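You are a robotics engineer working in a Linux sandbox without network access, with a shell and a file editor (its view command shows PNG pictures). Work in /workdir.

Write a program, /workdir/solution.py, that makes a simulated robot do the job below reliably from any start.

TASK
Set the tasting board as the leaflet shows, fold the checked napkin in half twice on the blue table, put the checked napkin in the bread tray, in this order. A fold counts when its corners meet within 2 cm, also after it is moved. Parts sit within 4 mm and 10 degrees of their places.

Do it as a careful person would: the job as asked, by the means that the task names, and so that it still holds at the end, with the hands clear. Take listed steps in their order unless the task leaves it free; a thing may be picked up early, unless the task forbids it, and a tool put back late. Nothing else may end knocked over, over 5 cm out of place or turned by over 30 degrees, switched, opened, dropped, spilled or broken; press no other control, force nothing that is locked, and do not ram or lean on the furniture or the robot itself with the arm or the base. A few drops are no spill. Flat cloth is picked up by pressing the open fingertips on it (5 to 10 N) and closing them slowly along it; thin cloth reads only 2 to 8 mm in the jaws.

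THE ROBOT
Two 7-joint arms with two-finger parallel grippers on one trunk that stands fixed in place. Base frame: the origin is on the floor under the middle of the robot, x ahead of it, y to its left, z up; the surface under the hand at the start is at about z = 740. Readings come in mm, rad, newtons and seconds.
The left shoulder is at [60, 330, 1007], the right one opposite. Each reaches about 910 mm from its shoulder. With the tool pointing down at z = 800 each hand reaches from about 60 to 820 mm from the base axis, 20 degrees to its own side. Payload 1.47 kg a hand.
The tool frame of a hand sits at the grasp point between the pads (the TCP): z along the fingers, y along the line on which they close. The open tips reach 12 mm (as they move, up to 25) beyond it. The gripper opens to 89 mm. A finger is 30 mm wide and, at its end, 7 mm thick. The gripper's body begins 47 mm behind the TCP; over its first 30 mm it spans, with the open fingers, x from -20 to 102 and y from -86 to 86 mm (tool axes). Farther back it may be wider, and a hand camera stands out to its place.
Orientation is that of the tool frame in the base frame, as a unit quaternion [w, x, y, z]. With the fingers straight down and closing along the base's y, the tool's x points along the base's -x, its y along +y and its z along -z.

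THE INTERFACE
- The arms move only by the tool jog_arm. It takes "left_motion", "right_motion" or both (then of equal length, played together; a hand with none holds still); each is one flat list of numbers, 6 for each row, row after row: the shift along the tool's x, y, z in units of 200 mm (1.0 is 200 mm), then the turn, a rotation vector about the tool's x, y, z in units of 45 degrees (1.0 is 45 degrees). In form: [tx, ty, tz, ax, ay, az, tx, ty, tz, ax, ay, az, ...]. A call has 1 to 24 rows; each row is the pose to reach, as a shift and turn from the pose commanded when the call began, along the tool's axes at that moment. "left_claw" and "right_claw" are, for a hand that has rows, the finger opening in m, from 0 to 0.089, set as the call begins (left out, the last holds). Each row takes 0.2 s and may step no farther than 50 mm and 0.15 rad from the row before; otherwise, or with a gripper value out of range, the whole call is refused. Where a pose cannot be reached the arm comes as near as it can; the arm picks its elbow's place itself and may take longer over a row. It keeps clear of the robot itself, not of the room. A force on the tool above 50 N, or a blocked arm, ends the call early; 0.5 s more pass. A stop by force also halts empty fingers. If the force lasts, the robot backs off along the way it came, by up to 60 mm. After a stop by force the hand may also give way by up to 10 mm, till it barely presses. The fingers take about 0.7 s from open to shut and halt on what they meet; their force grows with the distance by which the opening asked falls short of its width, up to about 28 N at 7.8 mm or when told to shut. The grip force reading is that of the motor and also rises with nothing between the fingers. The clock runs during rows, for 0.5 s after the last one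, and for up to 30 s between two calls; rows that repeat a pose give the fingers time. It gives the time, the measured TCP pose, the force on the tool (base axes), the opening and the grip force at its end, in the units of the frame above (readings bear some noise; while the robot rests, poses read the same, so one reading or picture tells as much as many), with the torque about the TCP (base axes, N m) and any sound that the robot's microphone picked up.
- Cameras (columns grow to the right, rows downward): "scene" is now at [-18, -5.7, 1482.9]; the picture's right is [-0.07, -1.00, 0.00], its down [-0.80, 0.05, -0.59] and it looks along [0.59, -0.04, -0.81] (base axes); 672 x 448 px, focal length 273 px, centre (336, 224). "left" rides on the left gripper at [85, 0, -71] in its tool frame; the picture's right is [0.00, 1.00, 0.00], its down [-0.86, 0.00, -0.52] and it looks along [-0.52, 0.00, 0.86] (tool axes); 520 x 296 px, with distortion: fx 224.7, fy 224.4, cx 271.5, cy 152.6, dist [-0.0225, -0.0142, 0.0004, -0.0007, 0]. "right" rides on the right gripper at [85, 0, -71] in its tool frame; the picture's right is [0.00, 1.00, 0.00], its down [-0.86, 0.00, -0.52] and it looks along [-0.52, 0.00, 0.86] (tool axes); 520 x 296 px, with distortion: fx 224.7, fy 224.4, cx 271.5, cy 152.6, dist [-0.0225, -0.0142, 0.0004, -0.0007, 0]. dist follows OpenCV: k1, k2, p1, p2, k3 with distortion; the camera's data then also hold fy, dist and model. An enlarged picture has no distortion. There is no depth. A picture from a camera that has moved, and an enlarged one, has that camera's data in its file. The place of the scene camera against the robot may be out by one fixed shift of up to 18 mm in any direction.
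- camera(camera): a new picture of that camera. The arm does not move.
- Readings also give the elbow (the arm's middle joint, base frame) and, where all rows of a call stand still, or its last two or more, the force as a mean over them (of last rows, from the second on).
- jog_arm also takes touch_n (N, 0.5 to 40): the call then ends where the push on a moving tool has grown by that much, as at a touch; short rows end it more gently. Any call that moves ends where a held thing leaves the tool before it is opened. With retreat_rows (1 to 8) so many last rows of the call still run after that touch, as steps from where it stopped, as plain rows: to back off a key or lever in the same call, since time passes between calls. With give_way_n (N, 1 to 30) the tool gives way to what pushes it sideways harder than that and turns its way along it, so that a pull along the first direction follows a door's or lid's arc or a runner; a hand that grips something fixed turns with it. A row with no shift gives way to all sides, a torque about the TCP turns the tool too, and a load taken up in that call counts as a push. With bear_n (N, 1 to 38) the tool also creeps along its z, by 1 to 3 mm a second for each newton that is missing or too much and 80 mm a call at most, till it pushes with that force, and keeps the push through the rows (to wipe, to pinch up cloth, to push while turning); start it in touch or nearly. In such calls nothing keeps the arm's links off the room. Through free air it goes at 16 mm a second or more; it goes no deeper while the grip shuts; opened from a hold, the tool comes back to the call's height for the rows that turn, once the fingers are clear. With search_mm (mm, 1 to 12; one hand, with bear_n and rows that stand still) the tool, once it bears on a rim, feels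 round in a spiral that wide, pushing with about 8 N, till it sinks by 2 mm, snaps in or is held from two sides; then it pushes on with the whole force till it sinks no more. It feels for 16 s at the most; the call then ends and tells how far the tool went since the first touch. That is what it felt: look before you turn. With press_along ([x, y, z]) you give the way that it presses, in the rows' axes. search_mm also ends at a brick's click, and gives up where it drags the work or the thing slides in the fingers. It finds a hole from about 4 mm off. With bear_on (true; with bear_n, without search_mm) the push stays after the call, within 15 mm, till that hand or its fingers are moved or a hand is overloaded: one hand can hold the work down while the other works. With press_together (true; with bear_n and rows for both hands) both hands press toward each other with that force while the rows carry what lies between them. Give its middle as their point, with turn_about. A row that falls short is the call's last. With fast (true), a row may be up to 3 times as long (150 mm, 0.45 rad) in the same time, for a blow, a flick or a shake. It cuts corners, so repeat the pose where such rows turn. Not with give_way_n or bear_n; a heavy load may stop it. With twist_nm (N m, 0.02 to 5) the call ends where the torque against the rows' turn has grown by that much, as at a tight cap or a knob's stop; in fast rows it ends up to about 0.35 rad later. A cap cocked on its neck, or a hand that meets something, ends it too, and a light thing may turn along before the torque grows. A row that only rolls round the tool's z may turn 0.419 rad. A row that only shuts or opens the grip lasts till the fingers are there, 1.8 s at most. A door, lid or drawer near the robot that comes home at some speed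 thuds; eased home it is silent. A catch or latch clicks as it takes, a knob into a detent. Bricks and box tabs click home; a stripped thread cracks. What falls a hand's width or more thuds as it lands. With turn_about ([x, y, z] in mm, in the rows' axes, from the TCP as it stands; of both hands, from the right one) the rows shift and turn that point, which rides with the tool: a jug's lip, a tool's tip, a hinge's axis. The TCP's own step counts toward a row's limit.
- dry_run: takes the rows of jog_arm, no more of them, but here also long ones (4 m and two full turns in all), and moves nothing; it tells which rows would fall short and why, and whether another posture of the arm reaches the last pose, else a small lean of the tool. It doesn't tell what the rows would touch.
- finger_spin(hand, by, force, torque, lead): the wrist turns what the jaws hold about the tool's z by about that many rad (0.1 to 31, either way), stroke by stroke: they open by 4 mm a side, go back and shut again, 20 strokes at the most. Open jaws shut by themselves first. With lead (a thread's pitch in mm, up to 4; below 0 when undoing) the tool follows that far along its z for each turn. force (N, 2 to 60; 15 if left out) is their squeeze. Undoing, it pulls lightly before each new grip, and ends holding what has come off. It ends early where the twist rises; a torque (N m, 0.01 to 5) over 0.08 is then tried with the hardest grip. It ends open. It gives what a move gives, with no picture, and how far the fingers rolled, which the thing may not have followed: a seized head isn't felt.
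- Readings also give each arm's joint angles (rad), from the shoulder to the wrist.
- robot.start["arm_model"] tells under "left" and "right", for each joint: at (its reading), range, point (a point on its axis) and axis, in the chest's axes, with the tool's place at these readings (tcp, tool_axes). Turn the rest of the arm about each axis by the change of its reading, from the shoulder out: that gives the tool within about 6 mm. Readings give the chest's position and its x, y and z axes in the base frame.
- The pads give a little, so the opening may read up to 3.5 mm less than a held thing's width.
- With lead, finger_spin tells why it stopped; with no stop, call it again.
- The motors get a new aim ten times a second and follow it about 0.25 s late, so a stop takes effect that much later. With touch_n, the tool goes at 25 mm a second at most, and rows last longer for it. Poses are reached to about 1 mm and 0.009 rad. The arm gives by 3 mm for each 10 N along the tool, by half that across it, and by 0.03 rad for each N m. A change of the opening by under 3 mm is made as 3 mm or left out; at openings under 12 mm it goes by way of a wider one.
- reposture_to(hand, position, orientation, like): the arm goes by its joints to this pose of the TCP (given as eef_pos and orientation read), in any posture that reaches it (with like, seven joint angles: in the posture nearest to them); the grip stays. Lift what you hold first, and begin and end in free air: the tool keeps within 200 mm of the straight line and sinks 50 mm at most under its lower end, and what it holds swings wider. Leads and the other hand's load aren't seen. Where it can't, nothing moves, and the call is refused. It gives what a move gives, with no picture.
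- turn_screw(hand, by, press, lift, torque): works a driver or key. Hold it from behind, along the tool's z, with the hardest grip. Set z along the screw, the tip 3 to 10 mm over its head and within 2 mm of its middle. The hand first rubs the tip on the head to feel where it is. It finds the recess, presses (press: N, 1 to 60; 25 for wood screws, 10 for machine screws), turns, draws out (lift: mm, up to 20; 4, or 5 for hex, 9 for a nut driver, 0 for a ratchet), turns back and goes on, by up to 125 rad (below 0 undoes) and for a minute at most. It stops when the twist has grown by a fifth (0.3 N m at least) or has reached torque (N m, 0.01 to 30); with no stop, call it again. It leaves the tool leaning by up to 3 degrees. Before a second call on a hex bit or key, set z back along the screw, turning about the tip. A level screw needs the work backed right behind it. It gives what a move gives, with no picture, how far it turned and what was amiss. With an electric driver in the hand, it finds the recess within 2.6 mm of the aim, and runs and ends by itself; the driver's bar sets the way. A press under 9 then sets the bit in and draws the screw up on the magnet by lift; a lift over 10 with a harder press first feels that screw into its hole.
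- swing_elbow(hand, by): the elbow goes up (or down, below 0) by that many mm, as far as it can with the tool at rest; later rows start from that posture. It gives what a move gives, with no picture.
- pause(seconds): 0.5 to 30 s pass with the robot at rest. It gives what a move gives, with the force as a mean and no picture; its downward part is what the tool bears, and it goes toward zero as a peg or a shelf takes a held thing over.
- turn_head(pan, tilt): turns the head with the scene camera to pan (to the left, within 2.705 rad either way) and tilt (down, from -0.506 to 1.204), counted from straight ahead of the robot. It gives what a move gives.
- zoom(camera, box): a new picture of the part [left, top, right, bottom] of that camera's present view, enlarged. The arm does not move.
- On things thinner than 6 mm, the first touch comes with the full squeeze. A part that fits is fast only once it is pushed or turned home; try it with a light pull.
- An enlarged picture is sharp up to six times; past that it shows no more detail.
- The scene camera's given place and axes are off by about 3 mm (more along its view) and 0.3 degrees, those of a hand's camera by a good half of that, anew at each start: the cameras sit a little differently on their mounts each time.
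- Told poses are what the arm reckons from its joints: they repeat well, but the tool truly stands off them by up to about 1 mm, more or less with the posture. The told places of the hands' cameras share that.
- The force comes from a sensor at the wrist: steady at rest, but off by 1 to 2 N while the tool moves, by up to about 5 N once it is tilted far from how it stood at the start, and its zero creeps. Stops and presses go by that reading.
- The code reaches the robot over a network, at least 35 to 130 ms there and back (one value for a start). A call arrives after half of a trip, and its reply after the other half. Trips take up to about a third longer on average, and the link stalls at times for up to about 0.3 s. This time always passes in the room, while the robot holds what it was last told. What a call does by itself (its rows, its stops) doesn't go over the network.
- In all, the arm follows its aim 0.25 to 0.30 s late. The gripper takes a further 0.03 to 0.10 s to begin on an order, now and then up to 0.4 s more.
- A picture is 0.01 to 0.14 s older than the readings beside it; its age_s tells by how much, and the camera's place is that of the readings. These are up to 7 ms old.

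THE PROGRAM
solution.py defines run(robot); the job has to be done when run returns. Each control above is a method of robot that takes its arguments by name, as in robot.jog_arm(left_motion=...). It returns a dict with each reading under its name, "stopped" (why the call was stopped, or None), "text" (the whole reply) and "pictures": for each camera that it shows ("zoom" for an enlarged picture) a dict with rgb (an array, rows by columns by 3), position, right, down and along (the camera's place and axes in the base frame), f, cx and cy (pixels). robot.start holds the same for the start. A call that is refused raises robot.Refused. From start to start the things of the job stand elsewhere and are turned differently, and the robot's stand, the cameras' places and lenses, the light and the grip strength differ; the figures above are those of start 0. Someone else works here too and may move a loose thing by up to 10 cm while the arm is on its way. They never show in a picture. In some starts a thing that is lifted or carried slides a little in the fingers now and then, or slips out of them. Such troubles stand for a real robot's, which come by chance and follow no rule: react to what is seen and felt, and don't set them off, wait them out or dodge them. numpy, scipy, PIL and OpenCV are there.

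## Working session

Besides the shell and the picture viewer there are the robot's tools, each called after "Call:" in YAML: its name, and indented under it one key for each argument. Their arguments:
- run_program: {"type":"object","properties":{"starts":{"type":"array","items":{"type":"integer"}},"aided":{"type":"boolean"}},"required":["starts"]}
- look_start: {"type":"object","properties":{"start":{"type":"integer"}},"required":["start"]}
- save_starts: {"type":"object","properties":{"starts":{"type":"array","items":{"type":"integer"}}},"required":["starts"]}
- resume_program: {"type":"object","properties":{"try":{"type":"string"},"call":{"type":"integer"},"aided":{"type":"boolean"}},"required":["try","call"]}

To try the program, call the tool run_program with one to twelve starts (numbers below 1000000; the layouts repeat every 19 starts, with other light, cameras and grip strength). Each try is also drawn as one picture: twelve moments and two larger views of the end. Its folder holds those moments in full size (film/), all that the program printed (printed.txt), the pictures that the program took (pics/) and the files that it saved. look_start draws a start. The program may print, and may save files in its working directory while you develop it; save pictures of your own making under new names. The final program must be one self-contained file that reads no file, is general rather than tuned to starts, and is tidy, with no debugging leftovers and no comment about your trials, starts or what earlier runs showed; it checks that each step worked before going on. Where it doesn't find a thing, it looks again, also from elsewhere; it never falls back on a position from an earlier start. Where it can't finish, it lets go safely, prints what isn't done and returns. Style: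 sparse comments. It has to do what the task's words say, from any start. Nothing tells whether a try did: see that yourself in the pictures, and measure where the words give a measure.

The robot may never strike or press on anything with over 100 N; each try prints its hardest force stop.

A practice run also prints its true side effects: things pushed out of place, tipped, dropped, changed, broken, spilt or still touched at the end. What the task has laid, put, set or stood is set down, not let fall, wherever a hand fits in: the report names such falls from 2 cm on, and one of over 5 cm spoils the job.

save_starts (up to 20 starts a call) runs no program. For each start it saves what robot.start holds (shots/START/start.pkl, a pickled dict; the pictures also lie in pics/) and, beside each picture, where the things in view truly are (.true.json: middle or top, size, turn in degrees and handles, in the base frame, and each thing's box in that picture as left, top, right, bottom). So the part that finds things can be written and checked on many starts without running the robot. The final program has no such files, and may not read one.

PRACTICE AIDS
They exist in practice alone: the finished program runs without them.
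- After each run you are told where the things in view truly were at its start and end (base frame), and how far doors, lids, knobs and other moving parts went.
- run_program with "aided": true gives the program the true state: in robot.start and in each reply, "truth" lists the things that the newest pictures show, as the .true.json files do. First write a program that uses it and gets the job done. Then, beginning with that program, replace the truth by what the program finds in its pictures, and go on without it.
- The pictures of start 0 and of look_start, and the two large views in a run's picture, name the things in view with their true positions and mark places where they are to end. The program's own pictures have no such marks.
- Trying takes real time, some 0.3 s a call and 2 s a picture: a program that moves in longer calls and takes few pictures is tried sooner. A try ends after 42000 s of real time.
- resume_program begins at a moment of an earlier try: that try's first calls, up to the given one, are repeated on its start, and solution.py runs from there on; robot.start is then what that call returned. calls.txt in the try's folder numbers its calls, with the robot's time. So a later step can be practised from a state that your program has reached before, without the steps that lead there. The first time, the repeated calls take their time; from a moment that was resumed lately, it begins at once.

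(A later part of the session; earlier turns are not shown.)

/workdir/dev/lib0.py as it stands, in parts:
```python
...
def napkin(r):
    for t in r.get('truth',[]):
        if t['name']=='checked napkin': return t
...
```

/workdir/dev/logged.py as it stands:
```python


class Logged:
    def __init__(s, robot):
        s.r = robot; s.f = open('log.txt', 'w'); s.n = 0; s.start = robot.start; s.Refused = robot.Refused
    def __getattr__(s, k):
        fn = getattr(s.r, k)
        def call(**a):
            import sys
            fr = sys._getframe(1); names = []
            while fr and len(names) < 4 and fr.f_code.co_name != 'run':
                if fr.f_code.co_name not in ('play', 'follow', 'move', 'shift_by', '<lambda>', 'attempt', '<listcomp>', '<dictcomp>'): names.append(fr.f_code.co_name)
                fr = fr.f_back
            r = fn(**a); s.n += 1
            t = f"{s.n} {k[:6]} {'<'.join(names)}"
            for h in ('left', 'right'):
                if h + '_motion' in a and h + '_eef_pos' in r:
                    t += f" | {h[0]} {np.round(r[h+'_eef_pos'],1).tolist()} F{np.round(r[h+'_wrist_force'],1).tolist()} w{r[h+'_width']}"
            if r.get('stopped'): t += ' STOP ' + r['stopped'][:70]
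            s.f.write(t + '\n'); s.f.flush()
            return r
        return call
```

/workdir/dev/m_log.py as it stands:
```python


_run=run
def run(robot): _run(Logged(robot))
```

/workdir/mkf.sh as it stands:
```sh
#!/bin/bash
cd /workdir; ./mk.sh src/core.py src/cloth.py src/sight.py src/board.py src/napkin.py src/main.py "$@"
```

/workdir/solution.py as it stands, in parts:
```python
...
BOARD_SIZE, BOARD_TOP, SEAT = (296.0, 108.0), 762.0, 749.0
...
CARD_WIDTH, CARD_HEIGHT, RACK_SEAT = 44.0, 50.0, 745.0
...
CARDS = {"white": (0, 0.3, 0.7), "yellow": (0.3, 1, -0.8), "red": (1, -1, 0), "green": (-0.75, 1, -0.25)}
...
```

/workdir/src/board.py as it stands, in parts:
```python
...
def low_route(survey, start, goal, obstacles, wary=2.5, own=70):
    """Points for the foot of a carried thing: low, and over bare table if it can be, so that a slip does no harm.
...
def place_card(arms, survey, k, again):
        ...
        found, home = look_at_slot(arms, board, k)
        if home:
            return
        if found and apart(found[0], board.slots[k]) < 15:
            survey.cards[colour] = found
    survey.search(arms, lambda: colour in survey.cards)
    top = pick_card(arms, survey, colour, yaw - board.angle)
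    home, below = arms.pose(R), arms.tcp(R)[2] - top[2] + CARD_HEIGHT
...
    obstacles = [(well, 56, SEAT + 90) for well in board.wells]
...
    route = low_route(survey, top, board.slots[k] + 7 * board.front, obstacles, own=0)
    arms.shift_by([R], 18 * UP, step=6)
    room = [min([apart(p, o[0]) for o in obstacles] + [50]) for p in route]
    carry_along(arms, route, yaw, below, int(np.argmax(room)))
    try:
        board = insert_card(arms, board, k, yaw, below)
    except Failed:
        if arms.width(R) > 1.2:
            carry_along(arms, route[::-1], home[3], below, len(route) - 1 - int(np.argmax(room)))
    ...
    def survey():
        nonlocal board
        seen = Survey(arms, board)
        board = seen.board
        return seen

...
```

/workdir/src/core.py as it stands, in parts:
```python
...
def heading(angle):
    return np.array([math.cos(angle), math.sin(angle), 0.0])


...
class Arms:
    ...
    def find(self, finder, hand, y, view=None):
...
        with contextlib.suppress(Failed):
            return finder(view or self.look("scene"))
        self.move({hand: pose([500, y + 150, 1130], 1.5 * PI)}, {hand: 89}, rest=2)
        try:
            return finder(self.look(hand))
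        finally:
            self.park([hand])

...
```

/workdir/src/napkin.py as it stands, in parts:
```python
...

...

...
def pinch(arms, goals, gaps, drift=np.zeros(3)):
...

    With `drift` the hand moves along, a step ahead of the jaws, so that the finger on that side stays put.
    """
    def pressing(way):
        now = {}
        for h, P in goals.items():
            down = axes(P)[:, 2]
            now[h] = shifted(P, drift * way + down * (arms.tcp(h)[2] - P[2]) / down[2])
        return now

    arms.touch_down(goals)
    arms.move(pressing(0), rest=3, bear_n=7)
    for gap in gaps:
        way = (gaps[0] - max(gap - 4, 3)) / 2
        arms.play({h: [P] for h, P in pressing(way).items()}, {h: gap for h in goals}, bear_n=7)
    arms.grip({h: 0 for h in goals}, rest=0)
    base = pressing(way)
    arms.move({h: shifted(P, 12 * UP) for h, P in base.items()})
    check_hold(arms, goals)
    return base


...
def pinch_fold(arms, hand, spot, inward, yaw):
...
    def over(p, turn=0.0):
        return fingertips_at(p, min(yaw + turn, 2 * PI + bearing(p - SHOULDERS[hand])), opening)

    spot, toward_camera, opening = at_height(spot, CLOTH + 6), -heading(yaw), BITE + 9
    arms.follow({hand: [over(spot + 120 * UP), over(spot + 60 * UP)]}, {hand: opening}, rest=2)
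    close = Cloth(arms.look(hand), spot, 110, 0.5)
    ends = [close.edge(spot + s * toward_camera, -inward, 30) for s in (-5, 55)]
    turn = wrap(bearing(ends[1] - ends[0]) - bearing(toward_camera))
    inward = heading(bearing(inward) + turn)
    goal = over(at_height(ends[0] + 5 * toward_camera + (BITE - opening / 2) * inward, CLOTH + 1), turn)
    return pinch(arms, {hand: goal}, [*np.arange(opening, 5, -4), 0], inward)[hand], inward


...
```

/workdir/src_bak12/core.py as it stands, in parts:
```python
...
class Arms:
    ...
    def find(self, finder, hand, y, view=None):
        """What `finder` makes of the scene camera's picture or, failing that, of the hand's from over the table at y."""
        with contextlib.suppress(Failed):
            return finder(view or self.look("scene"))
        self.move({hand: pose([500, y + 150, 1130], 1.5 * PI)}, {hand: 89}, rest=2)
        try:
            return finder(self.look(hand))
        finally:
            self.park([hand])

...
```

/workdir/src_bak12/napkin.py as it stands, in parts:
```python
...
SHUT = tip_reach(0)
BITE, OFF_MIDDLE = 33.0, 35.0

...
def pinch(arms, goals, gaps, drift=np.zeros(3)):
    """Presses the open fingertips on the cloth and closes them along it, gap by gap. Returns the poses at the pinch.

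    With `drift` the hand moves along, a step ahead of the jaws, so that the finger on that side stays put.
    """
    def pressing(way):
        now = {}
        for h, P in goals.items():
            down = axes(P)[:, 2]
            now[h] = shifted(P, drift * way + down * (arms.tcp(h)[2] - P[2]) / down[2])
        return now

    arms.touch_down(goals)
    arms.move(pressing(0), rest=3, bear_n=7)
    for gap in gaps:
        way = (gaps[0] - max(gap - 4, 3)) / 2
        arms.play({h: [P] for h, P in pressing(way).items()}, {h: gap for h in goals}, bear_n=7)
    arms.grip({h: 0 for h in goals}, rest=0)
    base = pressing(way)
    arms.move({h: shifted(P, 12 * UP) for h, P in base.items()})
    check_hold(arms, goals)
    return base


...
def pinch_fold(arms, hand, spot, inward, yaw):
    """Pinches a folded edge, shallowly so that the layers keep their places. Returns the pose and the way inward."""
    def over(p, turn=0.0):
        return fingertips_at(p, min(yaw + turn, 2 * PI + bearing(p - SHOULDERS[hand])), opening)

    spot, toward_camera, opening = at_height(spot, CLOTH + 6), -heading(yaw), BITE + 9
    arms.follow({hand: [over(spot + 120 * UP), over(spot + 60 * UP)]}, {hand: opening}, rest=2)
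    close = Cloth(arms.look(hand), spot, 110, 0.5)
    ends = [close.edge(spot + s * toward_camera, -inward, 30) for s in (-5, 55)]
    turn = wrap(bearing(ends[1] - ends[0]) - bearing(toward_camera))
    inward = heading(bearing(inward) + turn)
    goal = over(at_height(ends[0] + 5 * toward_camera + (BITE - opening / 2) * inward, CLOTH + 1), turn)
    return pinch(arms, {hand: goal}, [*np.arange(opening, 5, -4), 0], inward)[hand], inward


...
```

Call:
resume_program:
  try: "114_start119"
  call: 476
  aided: true

```text
start 119: the program ran to its end; ended at 722 s after 49 calls; force stops 0; side effects: none; picture: runs/119_start119/film.png
truly, at the start (base frame, mm): beer tasting board middle [687.0, -382.0, 751.0], turned -92.0 degrees; tasting glass middle [538.0, -322.0, 784.0], turned -2.0 degrees; wheat beer card middle [370.0, -408.0, 770.0], turned -90.0 degrees; tasting glass middle [393.0, -593.0, 784.0], turned -136.0 degrees; pale beer card middle [370.0, -276.0, 770.0], turned -90.0 degrees; tasting glass middle [430.0, -224.0, 784.0], turned 31.0 degrees; amber beer card middle [370.0, -474.0, 770.0], turned -90.0 degrees; tasting glass middle [450.0, -400.0, 784.0], turned -139.0 degrees; hoppy beer card middle [370.0, -342.0, 770.0], turned -90.0 degrees; checked napkin middle [525.0, -5.0, 740.0], its own corners [[341.0, 184.0, 741.0], [339.0, -179.0, 741.0], [700.0, -188.0, 741.0], [701.0, 176.0, 741.0]], 100% lying open; blue table top [645.0, -30.0, 740.0], turned -90.0 degrees; bread tray top [602.0, 342.0, 745.0], turned -102.0 degrees; bread tray middle [602.0, 342.0, 755.0], turned -102.0 degrees
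truly, at the end (base frame, mm): beer tasting board middle [688.0, -382.0, 751.0], turned -92.0 degrees; tasting glass middle [705.0, -346.0, 793.0], turned -2.0 degrees; wheat beer card middle [652.0, -272.0, 774.0], turned -92.0 degrees; tasting glass middle [701.0, -490.0, 793.0], turned -135.0 degrees; pale beer card middle [647.0, -344.0, 774.0], turned -92.0 degrees; tasting glass middle [708.0, -273.0, 793.0], turned 30.0 degrees; amber beer card middle [647.0, -416.0, 774.0], turned -92.0 degrees; tasting glass middle [703.0, -417.0, 793.0], turned -139.0 degrees; hoppy beer card middle [645.0, -488.0, 774.0], turned -92.0 degrees; checked napkin middle [600.0, 345.0, 747.0], its own corners [[672.0, 239.0, 747.0], [665.0, 242.0, 748.0], [668.0, 251.0, 752.0], [673.0, 249.0, 746.0]], 26% lying open; blue table top [645.0, -30.0, 740.0], turned -90.0 degrees; bread tray top [602.0, 342.0, 745.0], turned -102.0 degrees; domed lid middle [530.0, 835.0, 748.0], turned -90.0 degrees
{'off': 45, 'bite': 35}
FOLD [12,7,11][-2,-8,-5] = 13 2.8 P [13,6,13][-1,-5,-5] = 14 
2.8 RIM [12,5,11][-2,-4,-7] = 13 IN [8,-1,10][8,6,0] = 13 TRAY [8,-1,10][6,5,-1] = 14
```

Call:
resume_program:
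  try: "114_start122"
  call: 374
  aided: true

```text
start 122: the program ran to its end; ended at 568 s after 49 calls; force stops 0; side effects: none; picture: runs/120_start122/film.png
truly, at the start (base frame, mm): beer tasting board middle [628.0, -309.0, 751.0], turned -86.0 degrees; tasting glass middle [380.0, -339.0, 784.0], turned -169.0 degrees; wheat beer card middle [320.0, -358.0, 770.0], turned -90.0 degrees; tasting glass middle [457.0, -457.0, 784.0], turned -77.0 degrees; pale beer card middle [320.0, -226.0, 770.0], turned -90.0 degrees; tasting glass middle [507.0, -342.0, 784.0], turned -175.0 degrees; amber beer card middle [320.0, -424.0, 770.0], turned -90.0 degrees; tasting glass middle [262.0, -256.0, 784.0], turned 85.0 degrees; hoppy beer card middle [320.0, -292.0, 770.0], turned -90.0 degrees; checked napkin middle [497.0, 40.0, 740.0], its own corners [[319.0, 234.0, 741.0], [306.0, -128.0, 741.0], [666.0, -148.0, 741.0], [679.0, 215.0, 741.0]], 100% lying open; blue table top [595.0, 20.0, 740.0], turned -90.0 degrees; bread tray top [574.0, 402.0, 745.0], turned -87.0 degrees; leaflet middle [809.0, -275.0, 873.0], turned -91.0 degrees; bread tray middle [574.0, 402.0, 755.0], turned -87.0 degrees
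truly, at the end (base frame, mm): beer tasting board middle [628.0, -309.0, 751.0], turned -86.0 degrees; tasting glass middle [643.0, -271.0, 793.0], turned -169.0 degrees; wheat beer card middle [580.0, -203.0, 774.0], turned -86.0 degrees; tasting glass middle [654.0, -414.0, 793.0], turned -76.0 degrees; pale beer card middle [586.0, -275.0, 774.0], turned -86.0 degrees; tasting glass middle [648.0, -343.0, 793.0], turned -175.0 degrees; amber beer card middle [592.0, -347.0, 774.0], turned -86.0 degrees; tasting glass middle [635.0, -200.0, 793.0], turned 40.0 degrees; hoppy beer card middle [597.0, -419.0, 774.0], turned -85.0 degrees; checked napkin middle [563.0, 405.0, 748.0], its own corners [[648.0, 312.0, 747.0], [647.0, 314.0, 748.0], [651.0, 322.0, 752.0], [645.0, 324.0, 746.0]], 26% lying open; blue table top [595.0, 20.0, 740.0], turned -90.0 degrees; bread tray top [574.0, 402.0, 745.0], turned -87.0 degrees; domed lid middle [480.0, 885.0, 748.0], turned -90.0 degrees; bread tray middle [574.0, 402.0, 755.0], turned -87.0 degrees
{'off': 45, 'bite': 35}
FOLD [13,10,12][0,-7,-6] = 14 3.3 P [15,11,14][-2,-7,-5] = 15 
3.0 RIM [13,9,11][-5,-10,-7] = 15 IN [10,3,12][0,-5,0] = 12 TRAY [10,2,12][-2,-6,-3] = 12
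```

```bash
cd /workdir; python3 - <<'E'
n=open('src/napkin.py').read()
n=n.replace("BITE, OFF_MIDDLE = 33.0, 35.0","BITE, OFF_MIDDLE = 35.0, 45.0")
n=n.replace('"""Pinches a folded edge, shallowly so that the layers keep their places. Returns the pose and the way inward."""','"""Pinches a folded edge against a finger that stays put on the cloth. Returns the pose and the way inward."""')
n=n.replace('"""Presses the open fingertips on the cloth and closes them along it, gap by gap. Returns the poses at the pinch.','"""Presses the open fingertips on the cloth and closes them along it, gap by gap. Returns the poses then.')
open('src/napkin.py','w').write(n)
b=open('src/board.py').read()
old=b[b.index("    obstacles = [(well, 56, SEAT + 90) for well in board.wells]\n"):b.index("    route = low_route(survey, top, board.slots[k]")]
b=b.replace(old,'''    cards = [(slot, board.angle) for slot in board.slots[:k]]
    cards += [survey.cards[c] for c in list(CARDS)[k + 1:] if c in survey.cards]
    obstacles = [(well, 56, SEAT + 90) for well in board.wells]
    obstacles += [(p + u * heading(a), 32, SEAT + CARD_HEIGHT) for u in (-20, 0, 20) for p, a in cards]
''')
open('src/board.py','w').write(b)
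c=open('src/core.py').read()
c=c.replace('''"""What `finder` makes of the scene camera's picture or, failing that, of the hand's from over the table at y."""''','''"""What `finder` makes of the scene camera's picture or, failing that, of the hand's from high up at y."""''')
open('src/core.py','w').write(c)
E
./mkf.sh; awk 'length>120{print FILENAME": "FNR": "length}' solution.py; python3 -m pyflakes solution.py 2>&1 | head; ./mkf.sh dev/logged.py dev/m_log.py
```

```text
python3.13: No module named pyflakes
```

Call:
run_program:
  starts: [125,126,127,128,129,130,131,132,133,134,135,136]

```text
start 125: the program ran to its end; ended at 66 s after 51 calls; force stops 0; side effects: none; picture: runs/121_start125/film.png
truly, at the start (base frame, mm): beer tasting board middle [638.0, -420.0, 751.0], turned -88.0 degrees; tasting glass middle [423.0, -342.0, 784.0], turned 39.0 degrees; wheat beer card middle [320.0, -458.0, 770.0], turned -90.0 degrees; tasting glass middle [270.0, -293.0, 784.0], turned 65.0 degrees; pale beer card middle [320.0, -326.0, 770.0], turned -90.0 degrees; tasting glass middle [250.0, -419.0, 784.0], turned -108.0 degrees; amber beer card middle [320.0, -524.0, 770.0], turned -90.0 degrees; tasting glass middle [407.0, -505.0, 784.0], turned 98.0 degrees; hoppy beer card middle [320.0, -392.0, 770.0], turned -90.0 degrees; checked napkin middle [496.0, -57.0, 740.0], its own corners [[314.0, 133.0, 741.0], [309.0, -230.0, 741.0], [669.0, -241.0, 741.0], [673.0, 122.0, 741.0]], 100% lying open; blue table top [595.0, -80.0, 740.0], turned -90.0 degrees; bread tray top [525.0, 330.0, 745.0], turned -78.0 degrees
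truly, at the end (base frame, mm): beer tasting board middle [638.0, -420.0, 751.0], turned -88.0 degrees; tasting glass middle [423.0, -342.0, 784.0], turned 39.0 degrees; wheat beer card middle [320.0, -458.0, 770.0], turned -90.0 degrees; tasting glass middle [270.0, -293.0, 784.0], turned 65.0 degrees; pale beer card middle [320.0, -326.0, 770.0], turned -90.0 degrees; tasting glass middle [250.0, -419.0, 784.0], turned -108.0 degrees; amber beer card middle [320.0, -524.0, 770.0], turned -90.0 degrees; tasting glass middle [407.0, -505.0, 784.0], turned 98.0 degrees; hoppy beer card middle [320.0, -392.0, 770.0], turned -90.0 degrees; checked napkin middle [496.0, -57.0, 740.0], its own corners [[314.0, 133.0, 741.0], [309.0, -230.0, 741.0], [669.0, -241.0, 741.0], [673.0, 122.0, 741.0]], 100% lying open; blue table top [595.0, -80.0, 740.0], turned -90.0 degrees; bread tray top [525.0, 330.0, 745.0], turned -78.0 degrees; domed lid middle [480.0, 785.0, 748.0], turned -90.0 degrees; domed lid middle [570.0, 785.0, 748.0], turned -90.0 degrees; bread tray middle [525.0, 330.0, 755.0], turned -78.0 degrees
the board is not where it was; trying again
the board is not where it was; trying again
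the board is not where it was; trying again
Stopped: the board is not where it was. Not done: set the tasting board, fold the napkin, put the napkin in the tray.

start 126: the program ran to its end; ended at 699 s after 524 calls; force stops 1, the hardest at 164 N; side effects: none; picture: runs/121_start126/film.png
truly, at the start (base frame, mm): beer tasting board middle [602.0, -334.0, 751.0], turned 88.0 degrees; tasting glass middle [427.0, -155.0, 784.0], turned 2.0 degrees; wheat beer card middle [320.0, -308.0, 770.0], turned -90.0 degrees; tasting glass middle [471.0, -327.0, 784.0], turned 115.0 degrees; pale beer card middle [320.0, -176.0, 770.0], turned -90.0 degrees; tasting glass middle [422.0, -235.0, 784.0], turned -71.0 degrees; amber beer card middle [320.0, -374.0, 770.0], turned -90.0 degrees; tasting glass middle [437.0, -491.0, 784.0], turned 147.0 degrees; hoppy beer card middle [320.0, -242.0, 770.0], turned -90.0 degrees; checked napkin middle [449.0, 94.0, 740.0], its own corners [[266.0, 283.0, 741.0], [263.0, -79.0, 741.0], [623.0, -89.0, 741.0], [626.0, 274.0, 741.0]], 100% lying open; blue table top [595.0, 70.0, 740.0], turned -90.0 degrees; bread tray top [488.0, 428.0, 745.0], turned -92.0 degrees
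truly, at the end (base frame, mm): beer tasting board middle [602.0, -334.0, 751.0], turned 88.0 degrees; tasting glass middle [585.0, -368.0, 793.0], turned 3.0 degrees; wheat beer card middle [480.0, -299.0, 741.0], turned 90.0 degrees; tasting glass middle [587.0, -296.0, 793.0], turned 115.0 degrees; pale beer card middle [320.0, -176.0, 770.0], turned -90.0 degrees; tasting glass middle [591.0, -224.0, 793.0], turned -72.0 degrees; amber beer card middle [320.0, -374.0, 770.0], turned -90.0 degrees; tasting glass middle [581.0, -441.0, 793.0], turned 147.0 degrees; hoppy beer card middle [320.0, -242.0, 770.0], turned -90.0 degrees; checked napkin middle [449.0, 94.0, 740.0], its own corners [[266.0, 283.0, 741.0], [263.0, -79.0, 741.0], [623.0, -89.0, 741.0], [626.0, 274.0, 741.0]], 100% lying open; blue table top [595.0, 70.0, 740.0], turned -90.0 degrees; bread tray top [488.0, 428.0, 745.0], turned -92.0 degrees; bread tray middle [488.0, 428.0, 755.0], turned -92.0 degrees
an arm was stopped: stopped in row 22 (right hand): the held thing left the tool; the commanded pose is now the measured one; trying again
the white card cannot be laid flat; trying again
the card is not in the hand; trying again
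the white card cannot be laid flat; trying again
Stopped: the white card is not where it was. Not done: set the tasting board, fold the napkin, put the napkin in the tray.

start 127: the program ran to its end; ended at 386 s after 303 calls; force stops 0; side effects: none; picture: runs/121_start127/film.png
truly, at the start (base frame, mm): beer tasting board middle [720.0, -357.0, 751.0], turned 90.0 degrees; tasting glass middle [601.0, -241.0, 784.0], turned 94.0 degrees; wheat beer card middle [420.0, -308.0, 770.0], turned -90.0 degrees; tasting glass middle [556.0, -419.0, 784.0], turned 150.0 degrees; pale beer card middle [420.0, -175.0, 770.0], turned -90.0 degrees; tasting glass middle [369.0, -139.0, 784.0], turned 109.0 degrees; amber beer card middle [420.0, -374.0, 770.0], turned -90.0 degrees; tasting glass middle [541.0, -335.0, 784.0], turned 166.0 degrees; hoppy beer card middle [420.0, -242.0, 770.0], turned -90.0 degrees; checked napkin middle [585.0, 50.0, 740.0], its own corners [[402.0, 240.0, 741.0], [399.0, -123.0, 741.0], [759.0, -133.0, 741.0], [762.0, 230.0, 741.0]], 100% lying open; blue table top [695.0, 70.0, 740.0], turned -90.0 degrees; bread tray top [612.0, 435.0, 745.0], turned -103.0 degrees
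truly, at the end (base frame, mm): beer tasting board middle [720.0, -357.0, 751.0], turned 90.0 degrees; tasting glass middle [603.0, -240.0, 784.0], turned 98.0 degrees; wheat beer card middle [420.0, -308.0, 770.0], turned -90.0 degrees; tasting glass middle [556.0, -419.0, 784.0], turned 150.0 degrees; pale beer card middle [420.0, -175.0, 770.0], turned -90.0 degrees; tasting glass middle [369.0, -139.0, 784.0], turned 109.0 degrees; amber beer card middle [420.0, -374.0, 770.0], turned -90.0 degrees; tasting glass middle [541.0, -335.0, 784.0], turned 166.0 degrees; hoppy beer card middle [420.0, -242.0, 770.0], turned -90.0 degrees; checked napkin middle [585.0, 50.0, 740.0], its own corners [[402.0, 240.0, 741.0], [399.0, -123.0, 741.0], [759.0, -133.0, 741.0], [762.0, 230.0, 741.0]], 100% lying open; blue table top [695.0, 70.0, 740.0], turned -90.0 degrees; bread tray top [612.0, 435.0, 745.0], turned -103.0 degrees; bread tray middle [612.0, 435.0, 755.0], turned -103.0 degrees
the glass does not go into its well; trying again
the glass does not go into its well; trying again
the glass does not go into its well; trying again
Stopped: the glass does not go into its well. Not done: set the tasting board, fold the napkin, put the napkin in the tray.

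start 128: the program ran to its end; ended at 1093 s after 824 calls; force stops 0; side effects: none; picture: runs/121_start128/film.png
truly, at the start (base frame, mm): beer tasting board middle [657.0, -221.0, 751.0], turned -80.0 degrees; tasting glass middle [494.0, -111.0, 784.0], turned 54.0 degrees; wheat beer card middle [370.0, -258.0, 770.0], turned -90.0 degrees; tasting glass middle [312.0, -174.0, 784.0], turned -94.0 degrees; pale beer card middle [370.0, -125.0, 770.0], turned -90.0 degrees; tasting glass middle [333.0, -453.0, 784.0], turned 179.0 degrees; amber beer card middle [370.0, -324.0, 770.0], turned -90.0 degrees; tasting glass middle [489.0, -415.0, 784.0], turned -59.0 degrees; hoppy beer card middle [370.0, -192.0, 770.0], turned -90.0 degrees; checked napkin middle [507.0, 146.0, 740.0], its own corners [[312.0, 323.0, 741.0], [333.0, -39.0, 741.0], [693.0, -25.0, 741.0], [671.0, 338.0, 741.0]], 100% lying open; blue table top [645.0, 120.0, 740.0], turned -90.0 degrees; bread tray top [541.0, 522.0, 745.0], turned -97.0 degrees; bread tray middle [541.0, 522.0, 755.0], turned -97.0 degrees
truly, at the end (base frame, mm): beer tasting board middle [653.0, -219.0, 751.0], turned -78.0 degrees; tasting glass middle [648.0, -109.0, 793.0], turned 59.0 degrees; wheat beer card middle [590.0, -122.0, 774.0], turned -78.0 degrees; tasting glass middle [663.0, -180.0, 793.0], turned 146.0 degrees; pale beer card middle [607.0, -191.0, 774.0], turned -78.0 degrees; tasting glass middle [676.0, -250.0, 793.0], turned 177.0 degrees; amber beer card middle [621.0, -261.0, 774.0], turned -78.0 degrees; tasting glass middle [691.0, -320.0, 793.0], turned -63.0 degrees; hoppy beer card middle [636.0, -332.0, 774.0], turned -78.0 degrees; checked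 napkin middle [532.0, 528.0, 749.0], its own corners [[615.0, 431.0, 747.0], [616.0, 444.0, 747.0], [620.0, 447.0, 753.0], [614.0, 443.0, 746.0]], 27% lying open; blue table top [645.0, 120.0, 740.0], turned -90.0 degrees; bread tray top [541.0, 522.0, 745.0], turned -97.0 degrees; bread tray middle [541.0, 522.0, 755.0], turned -97.0 degrees
the glass does not go into its well; trying again
the glass does not go into its well; trying again
the glass does not go into its well; trying again
the glass does not go into its well; trying again

start 129: the program ran to its end; ended at 552 s after 399 calls; force stops 0; side effects: none; picture: runs/121_start129/film.png
truly, at the start (base frame, mm): beer tasting board middle [661.0, -245.0, 751.0], turned -96.0 degrees; tasting glass middle [476.0, -230.0, 784.0], turned 130.0 degrees; wheat beer card middle [370.0, -308.0, 770.0], turned -90.0 degrees; tasting glass middle [460.0, -464.0, 784.0], turned -94.0 degrees; pale beer card middle [370.0, -175.0, 770.0], turned -90.0 degrees; tasting glass middle [503.0, -381.0, 784.0], turned -138.0 degrees; amber beer card middle [370.0, -374.0, 770.0], turned -90.0 degrees; tasting glass middle [366.0, -462.0, 784.0], turned 103.0 degrees; hoppy beer card middle [370.0, -242.0, 770.0], turned -90.0 degrees; checked napkin middle [537.0, 73.0, 741.0], its own corners [[364.0, 270.0, 741.0], [344.0, -92.0, 741.0], [698.0, -112.0, 770.0], [723.0, 243.0, 741.0]], 100% lying open; blue table top [645.0, 70.0, 740.0], turned -90.0 degrees; bread tray top [574.0, 426.0, 745.0], turned -84.0 degrees; bread tray middle [574.0, 426.0, 755.0], turned -84.0 degrees
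truly, at the end (base frame, mm): beer tasting board middle [661.0, -245.0, 751.0], turned -95.0 degrees; tasting glass middle [674.0, -281.0, 793.0], turned 130.0 degrees; wheat beer card middle [632.0, -134.0, 774.0], turned -95.0 degrees; tasting glass middle [681.0, -211.0, 793.0], turned -92.0 degrees; pale beer card middle [626.0, -205.0, 774.0], turned -95.0 degrees; tasting glass middle [668.0, -354.0, 793.0], turned -138.0 degrees; amber beer card middle [619.0, -276.0, 774.0], turned -95.0 degrees; tasting glass middle [688.0, -138.0, 793.0], turned 103.0 degrees; hoppy beer card middle [611.0, -348.0, 774.0], turned -96.0 degrees; checked napkin middle [568.0, 429.0, 749.0], its own corners [[668.0, 354.0, 747.0], [661.0, 347.0, 748.0], [669.0, 357.0, 752.0], [663.0, 364.0, 746.0]], 26% lying open; blue table top [645.0, 70.0, 740.0], turned -90.0 degrees; bread tray top [574.0, 426.0, 745.0], turned -84.0 degrees; bread tray middle [574.0, 426.0, 755.0], turned -84.0 degrees
the glass is not where it was; trying again

start 130: the program ran to its end; ended at 527 s after 387 calls; force stops 0; side effects: none; picture: runs/121_start130/film.png
truly, at the start (base frame, mm): beer tasting board middle [588.0, -335.0, 751.0], turned -88.0 degrees; tasting glass middle [470.0, -224.0, 784.0], turned -151.0 degrees; wheat beer card middle [370.0, -358.0, 770.0], turned -90.0 degrees; tasting glass middle [288.0, -329.0, 784.0], turned 54.0 degrees; pale beer card middle [370.0, -225.0, 770.0], turned -90.0 degrees; tasting glass middle [470.0, -486.0, 784.0], turned 116.0 degrees; amber beer card middle [370.0, -424.0, 770.0], turned -90.0 degrees; tasting glass middle [383.0, -516.0, 784.0], turned 156.0 degrees; hoppy beer card middle [370.0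, -292.0, 770.0], turned -90.0 degrees; checked napkin middle [517.0, 52.0, 740.0], its own corners [[343.0, 249.0, 741.0], [323.0, -113.0, 741.0], [682.0, -139.0, 741.0], [702.0, 224.0, 741.0]], 100% lying open; blue table top [645.0, 20.0, 740.0], turned -90.0 degrees; bread tray top [602.0, 439.0, 745.0], turned -107.0 degrees; leaflet middle [812.0, -335.0, 873.0], turned -90.0 degrees
truly, at the end (base frame, mm): beer tasting board middle [589.0, -335.0, 751.0], turned -88.0 degrees; tasting glass middle [601.0, -226.0, 793.0], turned -150.0 degrees; wheat beer card middle [543.0, -228.0, 774.0], turned -88.0 degrees; tasting glass middle [603.0, -297.0, 793.0], turned 54.0 degrees; pale beer card middle [547.0, -300.0, 774.0], turned -88.0 degrees; tasting glass middle [608.0, -442.0, 793.0], turned 121.0 degrees; amber beer card middle [551.0, -372.0, 774.0], turned -88.0 degrees; tasting glass middle [608.0, -370.0, 793.0], turned 156.0 degrees; hoppy beer card middle [553.0, -445.0, 774.0], turned -88.0 degrees; checked napkin middle [597.0, 448.0, 748.0], its own corners [[661.0, 336.0, 747.0], [655.0, 341.0, 748.0], [659.0, 348.0, 752.0], [662.0, 346.0, 746.0]], 27% lying open; blue table top [645.0, 20.0, 740.0], turned -90.0 degrees; bread tray top [602.0, 439.0, 745.0], turned -107.0 degrees; bread tray middle [602.0, 439.0, 755.0], turned -107.0 degrees; domed lid middle [530.0, 885.0, 748.0], turned -90.0 degrees
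the glass is not where it was; trying again

start 131: the program ran to its end; ended at 549 s after 384 calls; force stops 0; side effects: none; picture: runs/121_start131/film.png
truly, at the start (base frame, mm): beer tasting board middle [696.0, -337.0, 751.0], turned 71.0 degrees; tasting glass middle [493.0, -179.0, 784.0], turned -18.0 degrees; wheat beer card middle [420.0, -358.0, 770.0], turned -90.0 degrees; tasting glass middle [534.0, -323.0, 784.0], turned -154.0 degrees; pale beer card middle [420.0, -225.0, 770.0], turned -90.0 degrees; tasting glass middle [474.0, -523.0, 784.0], turned 129.0 degrees; amber beer card middle [420.0, -424.0, 770.0], turned -90.0 degrees; tasting glass middle [352.0, -210.0, 784.0], turned -144.0 degrees; hoppy beer card middle [420.0, -292.0, 770.0], turned -90.0 degrees; checked napkin middle [563.0, 62.0, 740.0], its own corners [[379.0, 250.0, 741.0], [378.0, -112.0, 741.0], [738.0, -120.0, 741.0], [739.0, 243.0, 741.0]], 100% lying open; blue table top [695.0, 20.0, 740.0], turned -90.0 degrees; bread tray top [591.0, 406.0, 745.0], turned -87.0 degrees
truly, at the end (base frame, mm): beer tasting board middle [696.0, -337.0, 751.0], turned 71.0 degrees; tasting glass middle [715.0, -229.0, 793.0], turned -19.0 degrees; wheat beer card middle [698.0, -452.0, 774.0], turned 71.0 degrees; tasting glass middle [669.0, -365.0, 793.0], turned -153.0 degrees; pale beer card middle [722.0, -383.0, 774.0], turned 71.0 degrees; tasting glass middle [644.0, -433.0, 793.0], turned 129.0 degrees; amber beer card middle [746.0, -316.0, 774.0], turned 71.0 degrees; tasting glass middle [691.0, -296.0, 793.0], turned -134.0 degrees; hoppy beer card middle [769.0, -248.0, 774.0], turned 71.0 degrees; checked napkin middle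 [580.0, 404.0, 749.0], its own corners [[673.0, 318.0, 747.0], [667.0, 319.0, 748.0], [668.0, 324.0, 752.0], [673.0, 328.0, 746.0]], 26% lying open; blue table top [695.0, 20.0, 740.0], turned -90.0 degrees; bread tray top [591.0, 406.0, 745.0], turned -87.0 degrees; bread tray middle [591.0, 406.0, 755.0], turned -87.0 degrees

start 132: the program ran to its end; ended at 535 s after 412 calls; force stops 0; side effects: none; picture: runs/121_start132/film.png
truly, at the start (base frame, mm): beer tasting board middle [626.0, -311.0, 751.0], turned -85.0 degrees; tasting glass middle [494.0, -225.0, 784.0], turned 0.0 degrees; wheat beer card middle [370.0, -358.0, 770.0], turned -90.0 degrees; tasting glass middle [292.0, -270.0, 784.0], turned 32.0 degrees; pale beer card middle [370.0, -225.0, 770.0], turned -90.0 degrees; tasting glass middle [502.0, -345.0, 784.0], turned 157.0 degrees; amber beer card middle [370.0, -424.0, 770.0], turned -90.0 degrees; tasting glass middle [429.0, -526.0, 784.0], turned 22.0 degrees; hoppy beer card middle [370.0, -292.0, 770.0], turned -90.0 degrees; checked napkin middle [563.0, 48.0, 741.0], its own corners [[376.0, 233.0, 741.0], [381.0, -130.0, 741.0], [733.0, -127.0, 760.0], [735.0, 232.0, 741.0]], 100% lying open; blue table top [645.0, 20.0, 740.0], turned -90.0 degrees; bread tray top [642.0, 448.0, 745.0], turned -93.0 degrees
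truly, at the end (base frame, mm): beer tasting board middle [627.0, -311.0, 751.0], turned -85.0 degrees; tasting glass middle [635.0, -201.0, 793.0], turned 0.0 degrees; wheat beer card middle [578.0, -207.0, 774.0], turned -85.0 degrees; tasting glass middle [640.0, -272.0, 793.0], turned 31.0 degrees; pale beer card middle [584.0, -279.0, 774.0], turned -85.0 degrees; tasting glass middle [647.0, -345.0, 793.0], turned 156.0 degrees; amber beer card middle [591.0, -351.0, 774.0], turned -85.0 degrees; tasting glass middle [652.0, -416.0, 793.0], turned 22.0 degrees; hoppy beer card middle [597.0, -421.0, 774.0], turned -85.0 degrees; checked napkin middle [631.0, 447.0, 748.0], its own corners [[716.0, 351.0, 747.0], [701.0, 350.0, 748.0], [706.0, 357.0, 755.0], [714.0, 359.0, 746.0]], 26% lying open; blue table top [645.0, 20.0, 740.0], turned -90.0 degrees; bread tray top [642.0, 448.0, 745.0], turned -93.0 degrees; domed lid middle [530.0, 885.0, 748.0], turned -90.0 degrees

start 133: the program ran to its end; ended at 518 s after 376 calls; force stops 0; side effects: none; picture: runs/121_start133/film.png
truly, at the start (base frame, mm): beer tasting board middle [652.0, -414.0, 751.0], turned -76.0 degrees; tasting glass middle [509.0, -237.0, 784.0], turned 14.0 degrees; wheat beer card middle [370.0, -408.0, 770.0], turned -90.0 degrees; tasting glass middle [485.0, -345.0, 784.0], turned -122.0 degrees; pale beer card middle [370.0, -275.0, 770.0], turned -90.0 degrees; tasting glass middle [328.0, -417.0, 784.0], turned -3.0 degrees; amber beer card middle [370.0, -474.0, 770.0], turned -90.0 degrees; tasting glass middle [508.0, -478.0, 784.0], turned 24.0 degrees; hoppy beer card middle [370.0, -342.0, 770.0], turned -90.0 degrees; checked napkin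 middle [516.0, 5.0, 740.0], its own corners [[325.0, 186.0, 741.0], [338.0, -176.0, 741.0], [698.0, -170.0, 741.0], [685.0, 193.0, 741.0]], 100% lying open; blue table top [645.0, -30.0, 740.0], turned -90.0 degrees; bread tray top [602.0, 366.0, 745.0], turned -98.0 degrees; leaflet middle [867.0, -378.0, 873.0], turned -86.0 degrees
truly, at the end (base frame, mm): beer tasting board middle [653.0, -414.0, 751.0], turned -76.0 degrees; tasting glass middle [645.0, -304.0, 793.0], turned 13.0 degrees; wheat beer card middle [590.0, -318.0, 774.0], turned -77.0 degrees; tasting glass middle [662.0, -375.0, 793.0], turned -121.0 degrees; pale beer card middle [607.0, -388.0, 774.0], turned -76.0 degrees; tasting glass middle [695.0, -514.0, 793.0], turned 97.0 degrees; amber beer card middle [623.0, -457.0, 774.0], turned -76.0 degrees; tasting glass middle [678.0, -444.0, 793.0], turned 24.0 degrees; hoppy beer card middle [640.0, -528.0, 774.0], turned -76.0 degrees; checked napkin middle [590.0, 370.0, 748.0], its own corners [[665.0, 264.0, 747.0], [661.0, 274.0, 748.0], [663.0, 277.0, 752.0], [666.0, 278.0, 746.0]], 26% lying open; blue table top [645.0, -30.0, 740.0], turned -90.0 degrees; bread tray top [602.0, 366.0, 745.0], turned -98.0 degrees; domed lid middle [530.0, 835.0, 748.0], turned -90.0 degrees

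start 134: the program ran to its end; ended at 662 s after 485 calls; force stops 0; side effects: none; picture: runs/121_start134/film.png
truly, at the start (base frame, mm): beer tasting board middle [581.0, -243.0, 751.0], turned -89.0 degrees; tasting glass middle [434.0, -136.0, 784.0], turned -58.0 degrees; wheat beer card middle [270.0, -308.0, 770.0], turned -90.0 degrees; tasting glass middle [343.0, -161.0, 784.0], turned 49.0 degrees; pale beer card middle [270.0, -176.0, 770.0], turned -90.0 degrees; tasting glass middle [436.0, -263.0, 784.0], turned 97.0 degrees; amber beer card middle [270.0, -374.0, 770.0], turned -90.0 degrees; tasting glass middle [471.0, -399.0, 784.0], turned -46.0 degrees; hoppy beer card middle [270.0, -242.0, 770.0], turned -90.0 degrees; checked napkin middle [396.0, 107.0, 740.0], its own corners [[216.0, 299.0, 741.0], [207.0, -63.0, 741.0], [567.0, -79.0, 741.0], [576.0, 284.0, 741.0]], 100% lying open; blue table top [545.0, 70.0, 740.0], turned -90.0 degrees; bread tray top [434.0, 472.0, 745.0], turned -92.0 degrees
truly, at the end (base frame, mm): beer tasting board middle [583.0, -242.0, 751.0], turned -89.0 degrees; tasting glass middle [598.0, -135.0, 793.0], turned -58.0 degrees; wheat beer card middle [541.0, -134.0, 774.0], turned -89.0 degrees; tasting glass middle [600.0, -206.0, 793.0], turned 50.0 degrees; pale beer card middle [543.0, -207.0, 774.0], turned -89.0 degrees; tasting glass middle [600.0, -278.0, 793.0], turned 98.0 degrees; amber beer card middle [544.0, -278.0, 774.0], turned -90.0 degrees; tasting glass middle [600.0, -349.0, 793.0], turned -45.0 degrees; hoppy beer card middle [543.0, -350.0, 774.0], turned -89.0 degrees; checked napkin middle [419.0, 471.0, 748.0], its own corners [[500.0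, 371.0, 747.0], [494.0, 378.0, 750.0], [500.0, 388.0, 751.0], [500.0, 379.0, 746.0]], 27% lying open; blue table top [545.0, 70.0, 740.0], turned -90.0 degrees; bread tray top [434.0, 472.0, 745.0], turned -92.0 degrees; bread tray middle [434.0, 472.0, 755.0], turned -92.0 degrees
the white card is not where it was; trying again
the white card is not where it was; trying again
the white card is not where it was; trying again
the white card is not where it was; trying again

start 135: the program ran to its end; ended at 536 s after 391 calls; force stops 0; side effects: none; picture: runs/121_start135/film.png
truly, at the start (base frame, mm): beer tasting board middle [658.0, -468.0, 751.0], turned -83.0 degrees; tasting glass middle [503.0, -350.0, 784.0], turned -160.0 degrees; wheat beer card middle [370.0, -458.0, 770.0], turned -90.0 degrees; tasting glass middle [437.0, -478.0, 784.0], turned 7.0 degrees; pale beer card middle [370.0, -326.0, 770.0], turned -90.0 degrees; tasting glass middle [297.0, -544.0, 784.0], turned 68.0 degrees; amber beer card middle [370.0, -524.0, 770.0], turned -90.0 degrees; tasting glass middle [490.0, -584.0, 784.0], turned -143.0 degrees; hoppy beer card middle [370.0, -392.0, 770.0], turned -90.0 degrees; checked napkin middle [557.0, -44.0, 740.0], its own corners [[376.0, 147.0, 741.0], [369.0, -215.0, 741.0], [729.0, -229.0, 741.0], [735.0, 134.0, 742.0]], 100% lying open; blue table top [645.0, -80.0, 740.0], turned -90.0 degrees; bread tray top [636.0, 301.0, 745.0], turned -116.0 degrees
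truly, at the end (base frame, mm): beer tasting board middle [661.0, -467.0, 751.0], turned -84.0 degrees; tasting glass middle [666.0, -357.0, 793.0], turned -160.0 degrees; wheat beer card middle [609.0, -364.0, 774.0], turned -84.0 degrees; tasting glass middle [674.0, -428.0, 793.0], turned 7.0 degrees; pale beer card middle [617.0, -436.0, 774.0], turned -84.0 degrees; tasting glass middle [682.0, -501.0, 793.0], turned 67.0 degrees; amber beer card middle [626.0, -507.0, 774.0], turned -84.0 degrees; tasting glass middle [690.0, -572.0, 793.0], turned -143.0 degrees; hoppy beer card middle [634.0, -579.0, 774.0], turned -84.0 degrees; checked napkin middle [632.0, 313.0, 748.0], its own corners [[672.0, 195.0, 746.0], [672.0, 198.0, 748.0], [675.0, 200.0, 751.0], [677.0, 202.0, 746.0]], 26% lying open; blue table top [645.0, -80.0, 740.0], turned -90.0 degrees; bread tray top [636.0, 301.0, 745.0], turned -116.0 degrees; domed lid middle [530.0, 785.0, 748.0], turned -90.0 degrees; strawberry tiramisu cup middle [530.0, 875.0, 770.0], turned -50.0 degrees

start 136: the program ran to its end; ended at 574 s after 384 calls; force stops 0; side effects: none; picture: runs/121_start136/film.png
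truly, at the start (base frame, mm): beer tasting board middle [560.0, -363.0, 751.0], turned 84.0 degrees; tasting glass middle [421.0, -232.0, 784.0], turned -118.0 degrees; wheat beer card middle [320.0, -408.0, 770.0], turned -90.0 degrees; tasting glass middle [411.0, -433.0, 784.0], turned 49.0 degrees; pale beer card middle [320.0, -276.0, 770.0], turned -90.0 degrees; tasting glass middle [495.0, -581.0, 784.0], turned -149.0 degrees; amber beer card middle [320.0, -474.0, 770.0], turned -90.0 degrees; tasting glass middle [243.0, -188.0, 784.0], turned 128.0 degrees; hoppy beer card middle [320.0, -342.0, 770.0], turned -90.0 degrees; checked napkin middle [515.0, -3.0, 740.0], its own corners [[330.0, 184.0, 741.0], [331.0, -179.0, 741.0], [691.0, -184.0, 741.0], [690.0, 179.0, 741.0]], 100% lying open; blue table top [595.0, -30.0, 740.0], turned -90.0 degrees; bread tray top [434.0, 385.0, 745.0], turned -77.0 degrees; leaflet middle [802.0, -252.0, 873.0], turned -92.0 degrees
truly, at the end (base frame, mm): beer tasting board middle [560.0, -363.0, 751.0], turned 84.0 degrees; tasting glass middle [553.0, -253.0, 793.0], turned -116.0 degrees; wheat beer card middle [589.0, -475.0, 774.0], turned 84.0 degrees; tasting glass middle [539.0, -396.0, 793.0], turned 50.0 degrees; pale beer card middle [597.0, -402.0, 774.0], turned 84.0 degrees; tasting glass middle [532.0, -468.0, 793.0], turned -149.0 degrees; amber beer card middle [604.0, -331.0, 774.0], turned 84.0 degrees; tasting glass middle [547.0, -325.0, 793.0], turned 128.0 degrees; hoppy beer card middle [611.0, -259.0, 774.0], turned 84.0 degrees; checked napkin middle [426.0, 384.0, 748.0], its own corners [[531.0, 312.0, 747.0], [527.0, 316.0, 748.0], [528.0, 324.0, 753.0], [528.0, 323.0, 746.0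]], 26% lying open; blue table top [595.0, -30.0, 740.0], turned -90.0 degrees; bread tray top [434.0, 385.0, 745.0], turned -77.0 degrees; bread tray middle [434.0, 385.0, 755.0], turned -77.0 degrees; domed lid middle [480.0, 835.0, 748.0], turned -90.0 degrees; domed lid middle [570.0, 835.0, 748.0], turned -90.0 degrees
```

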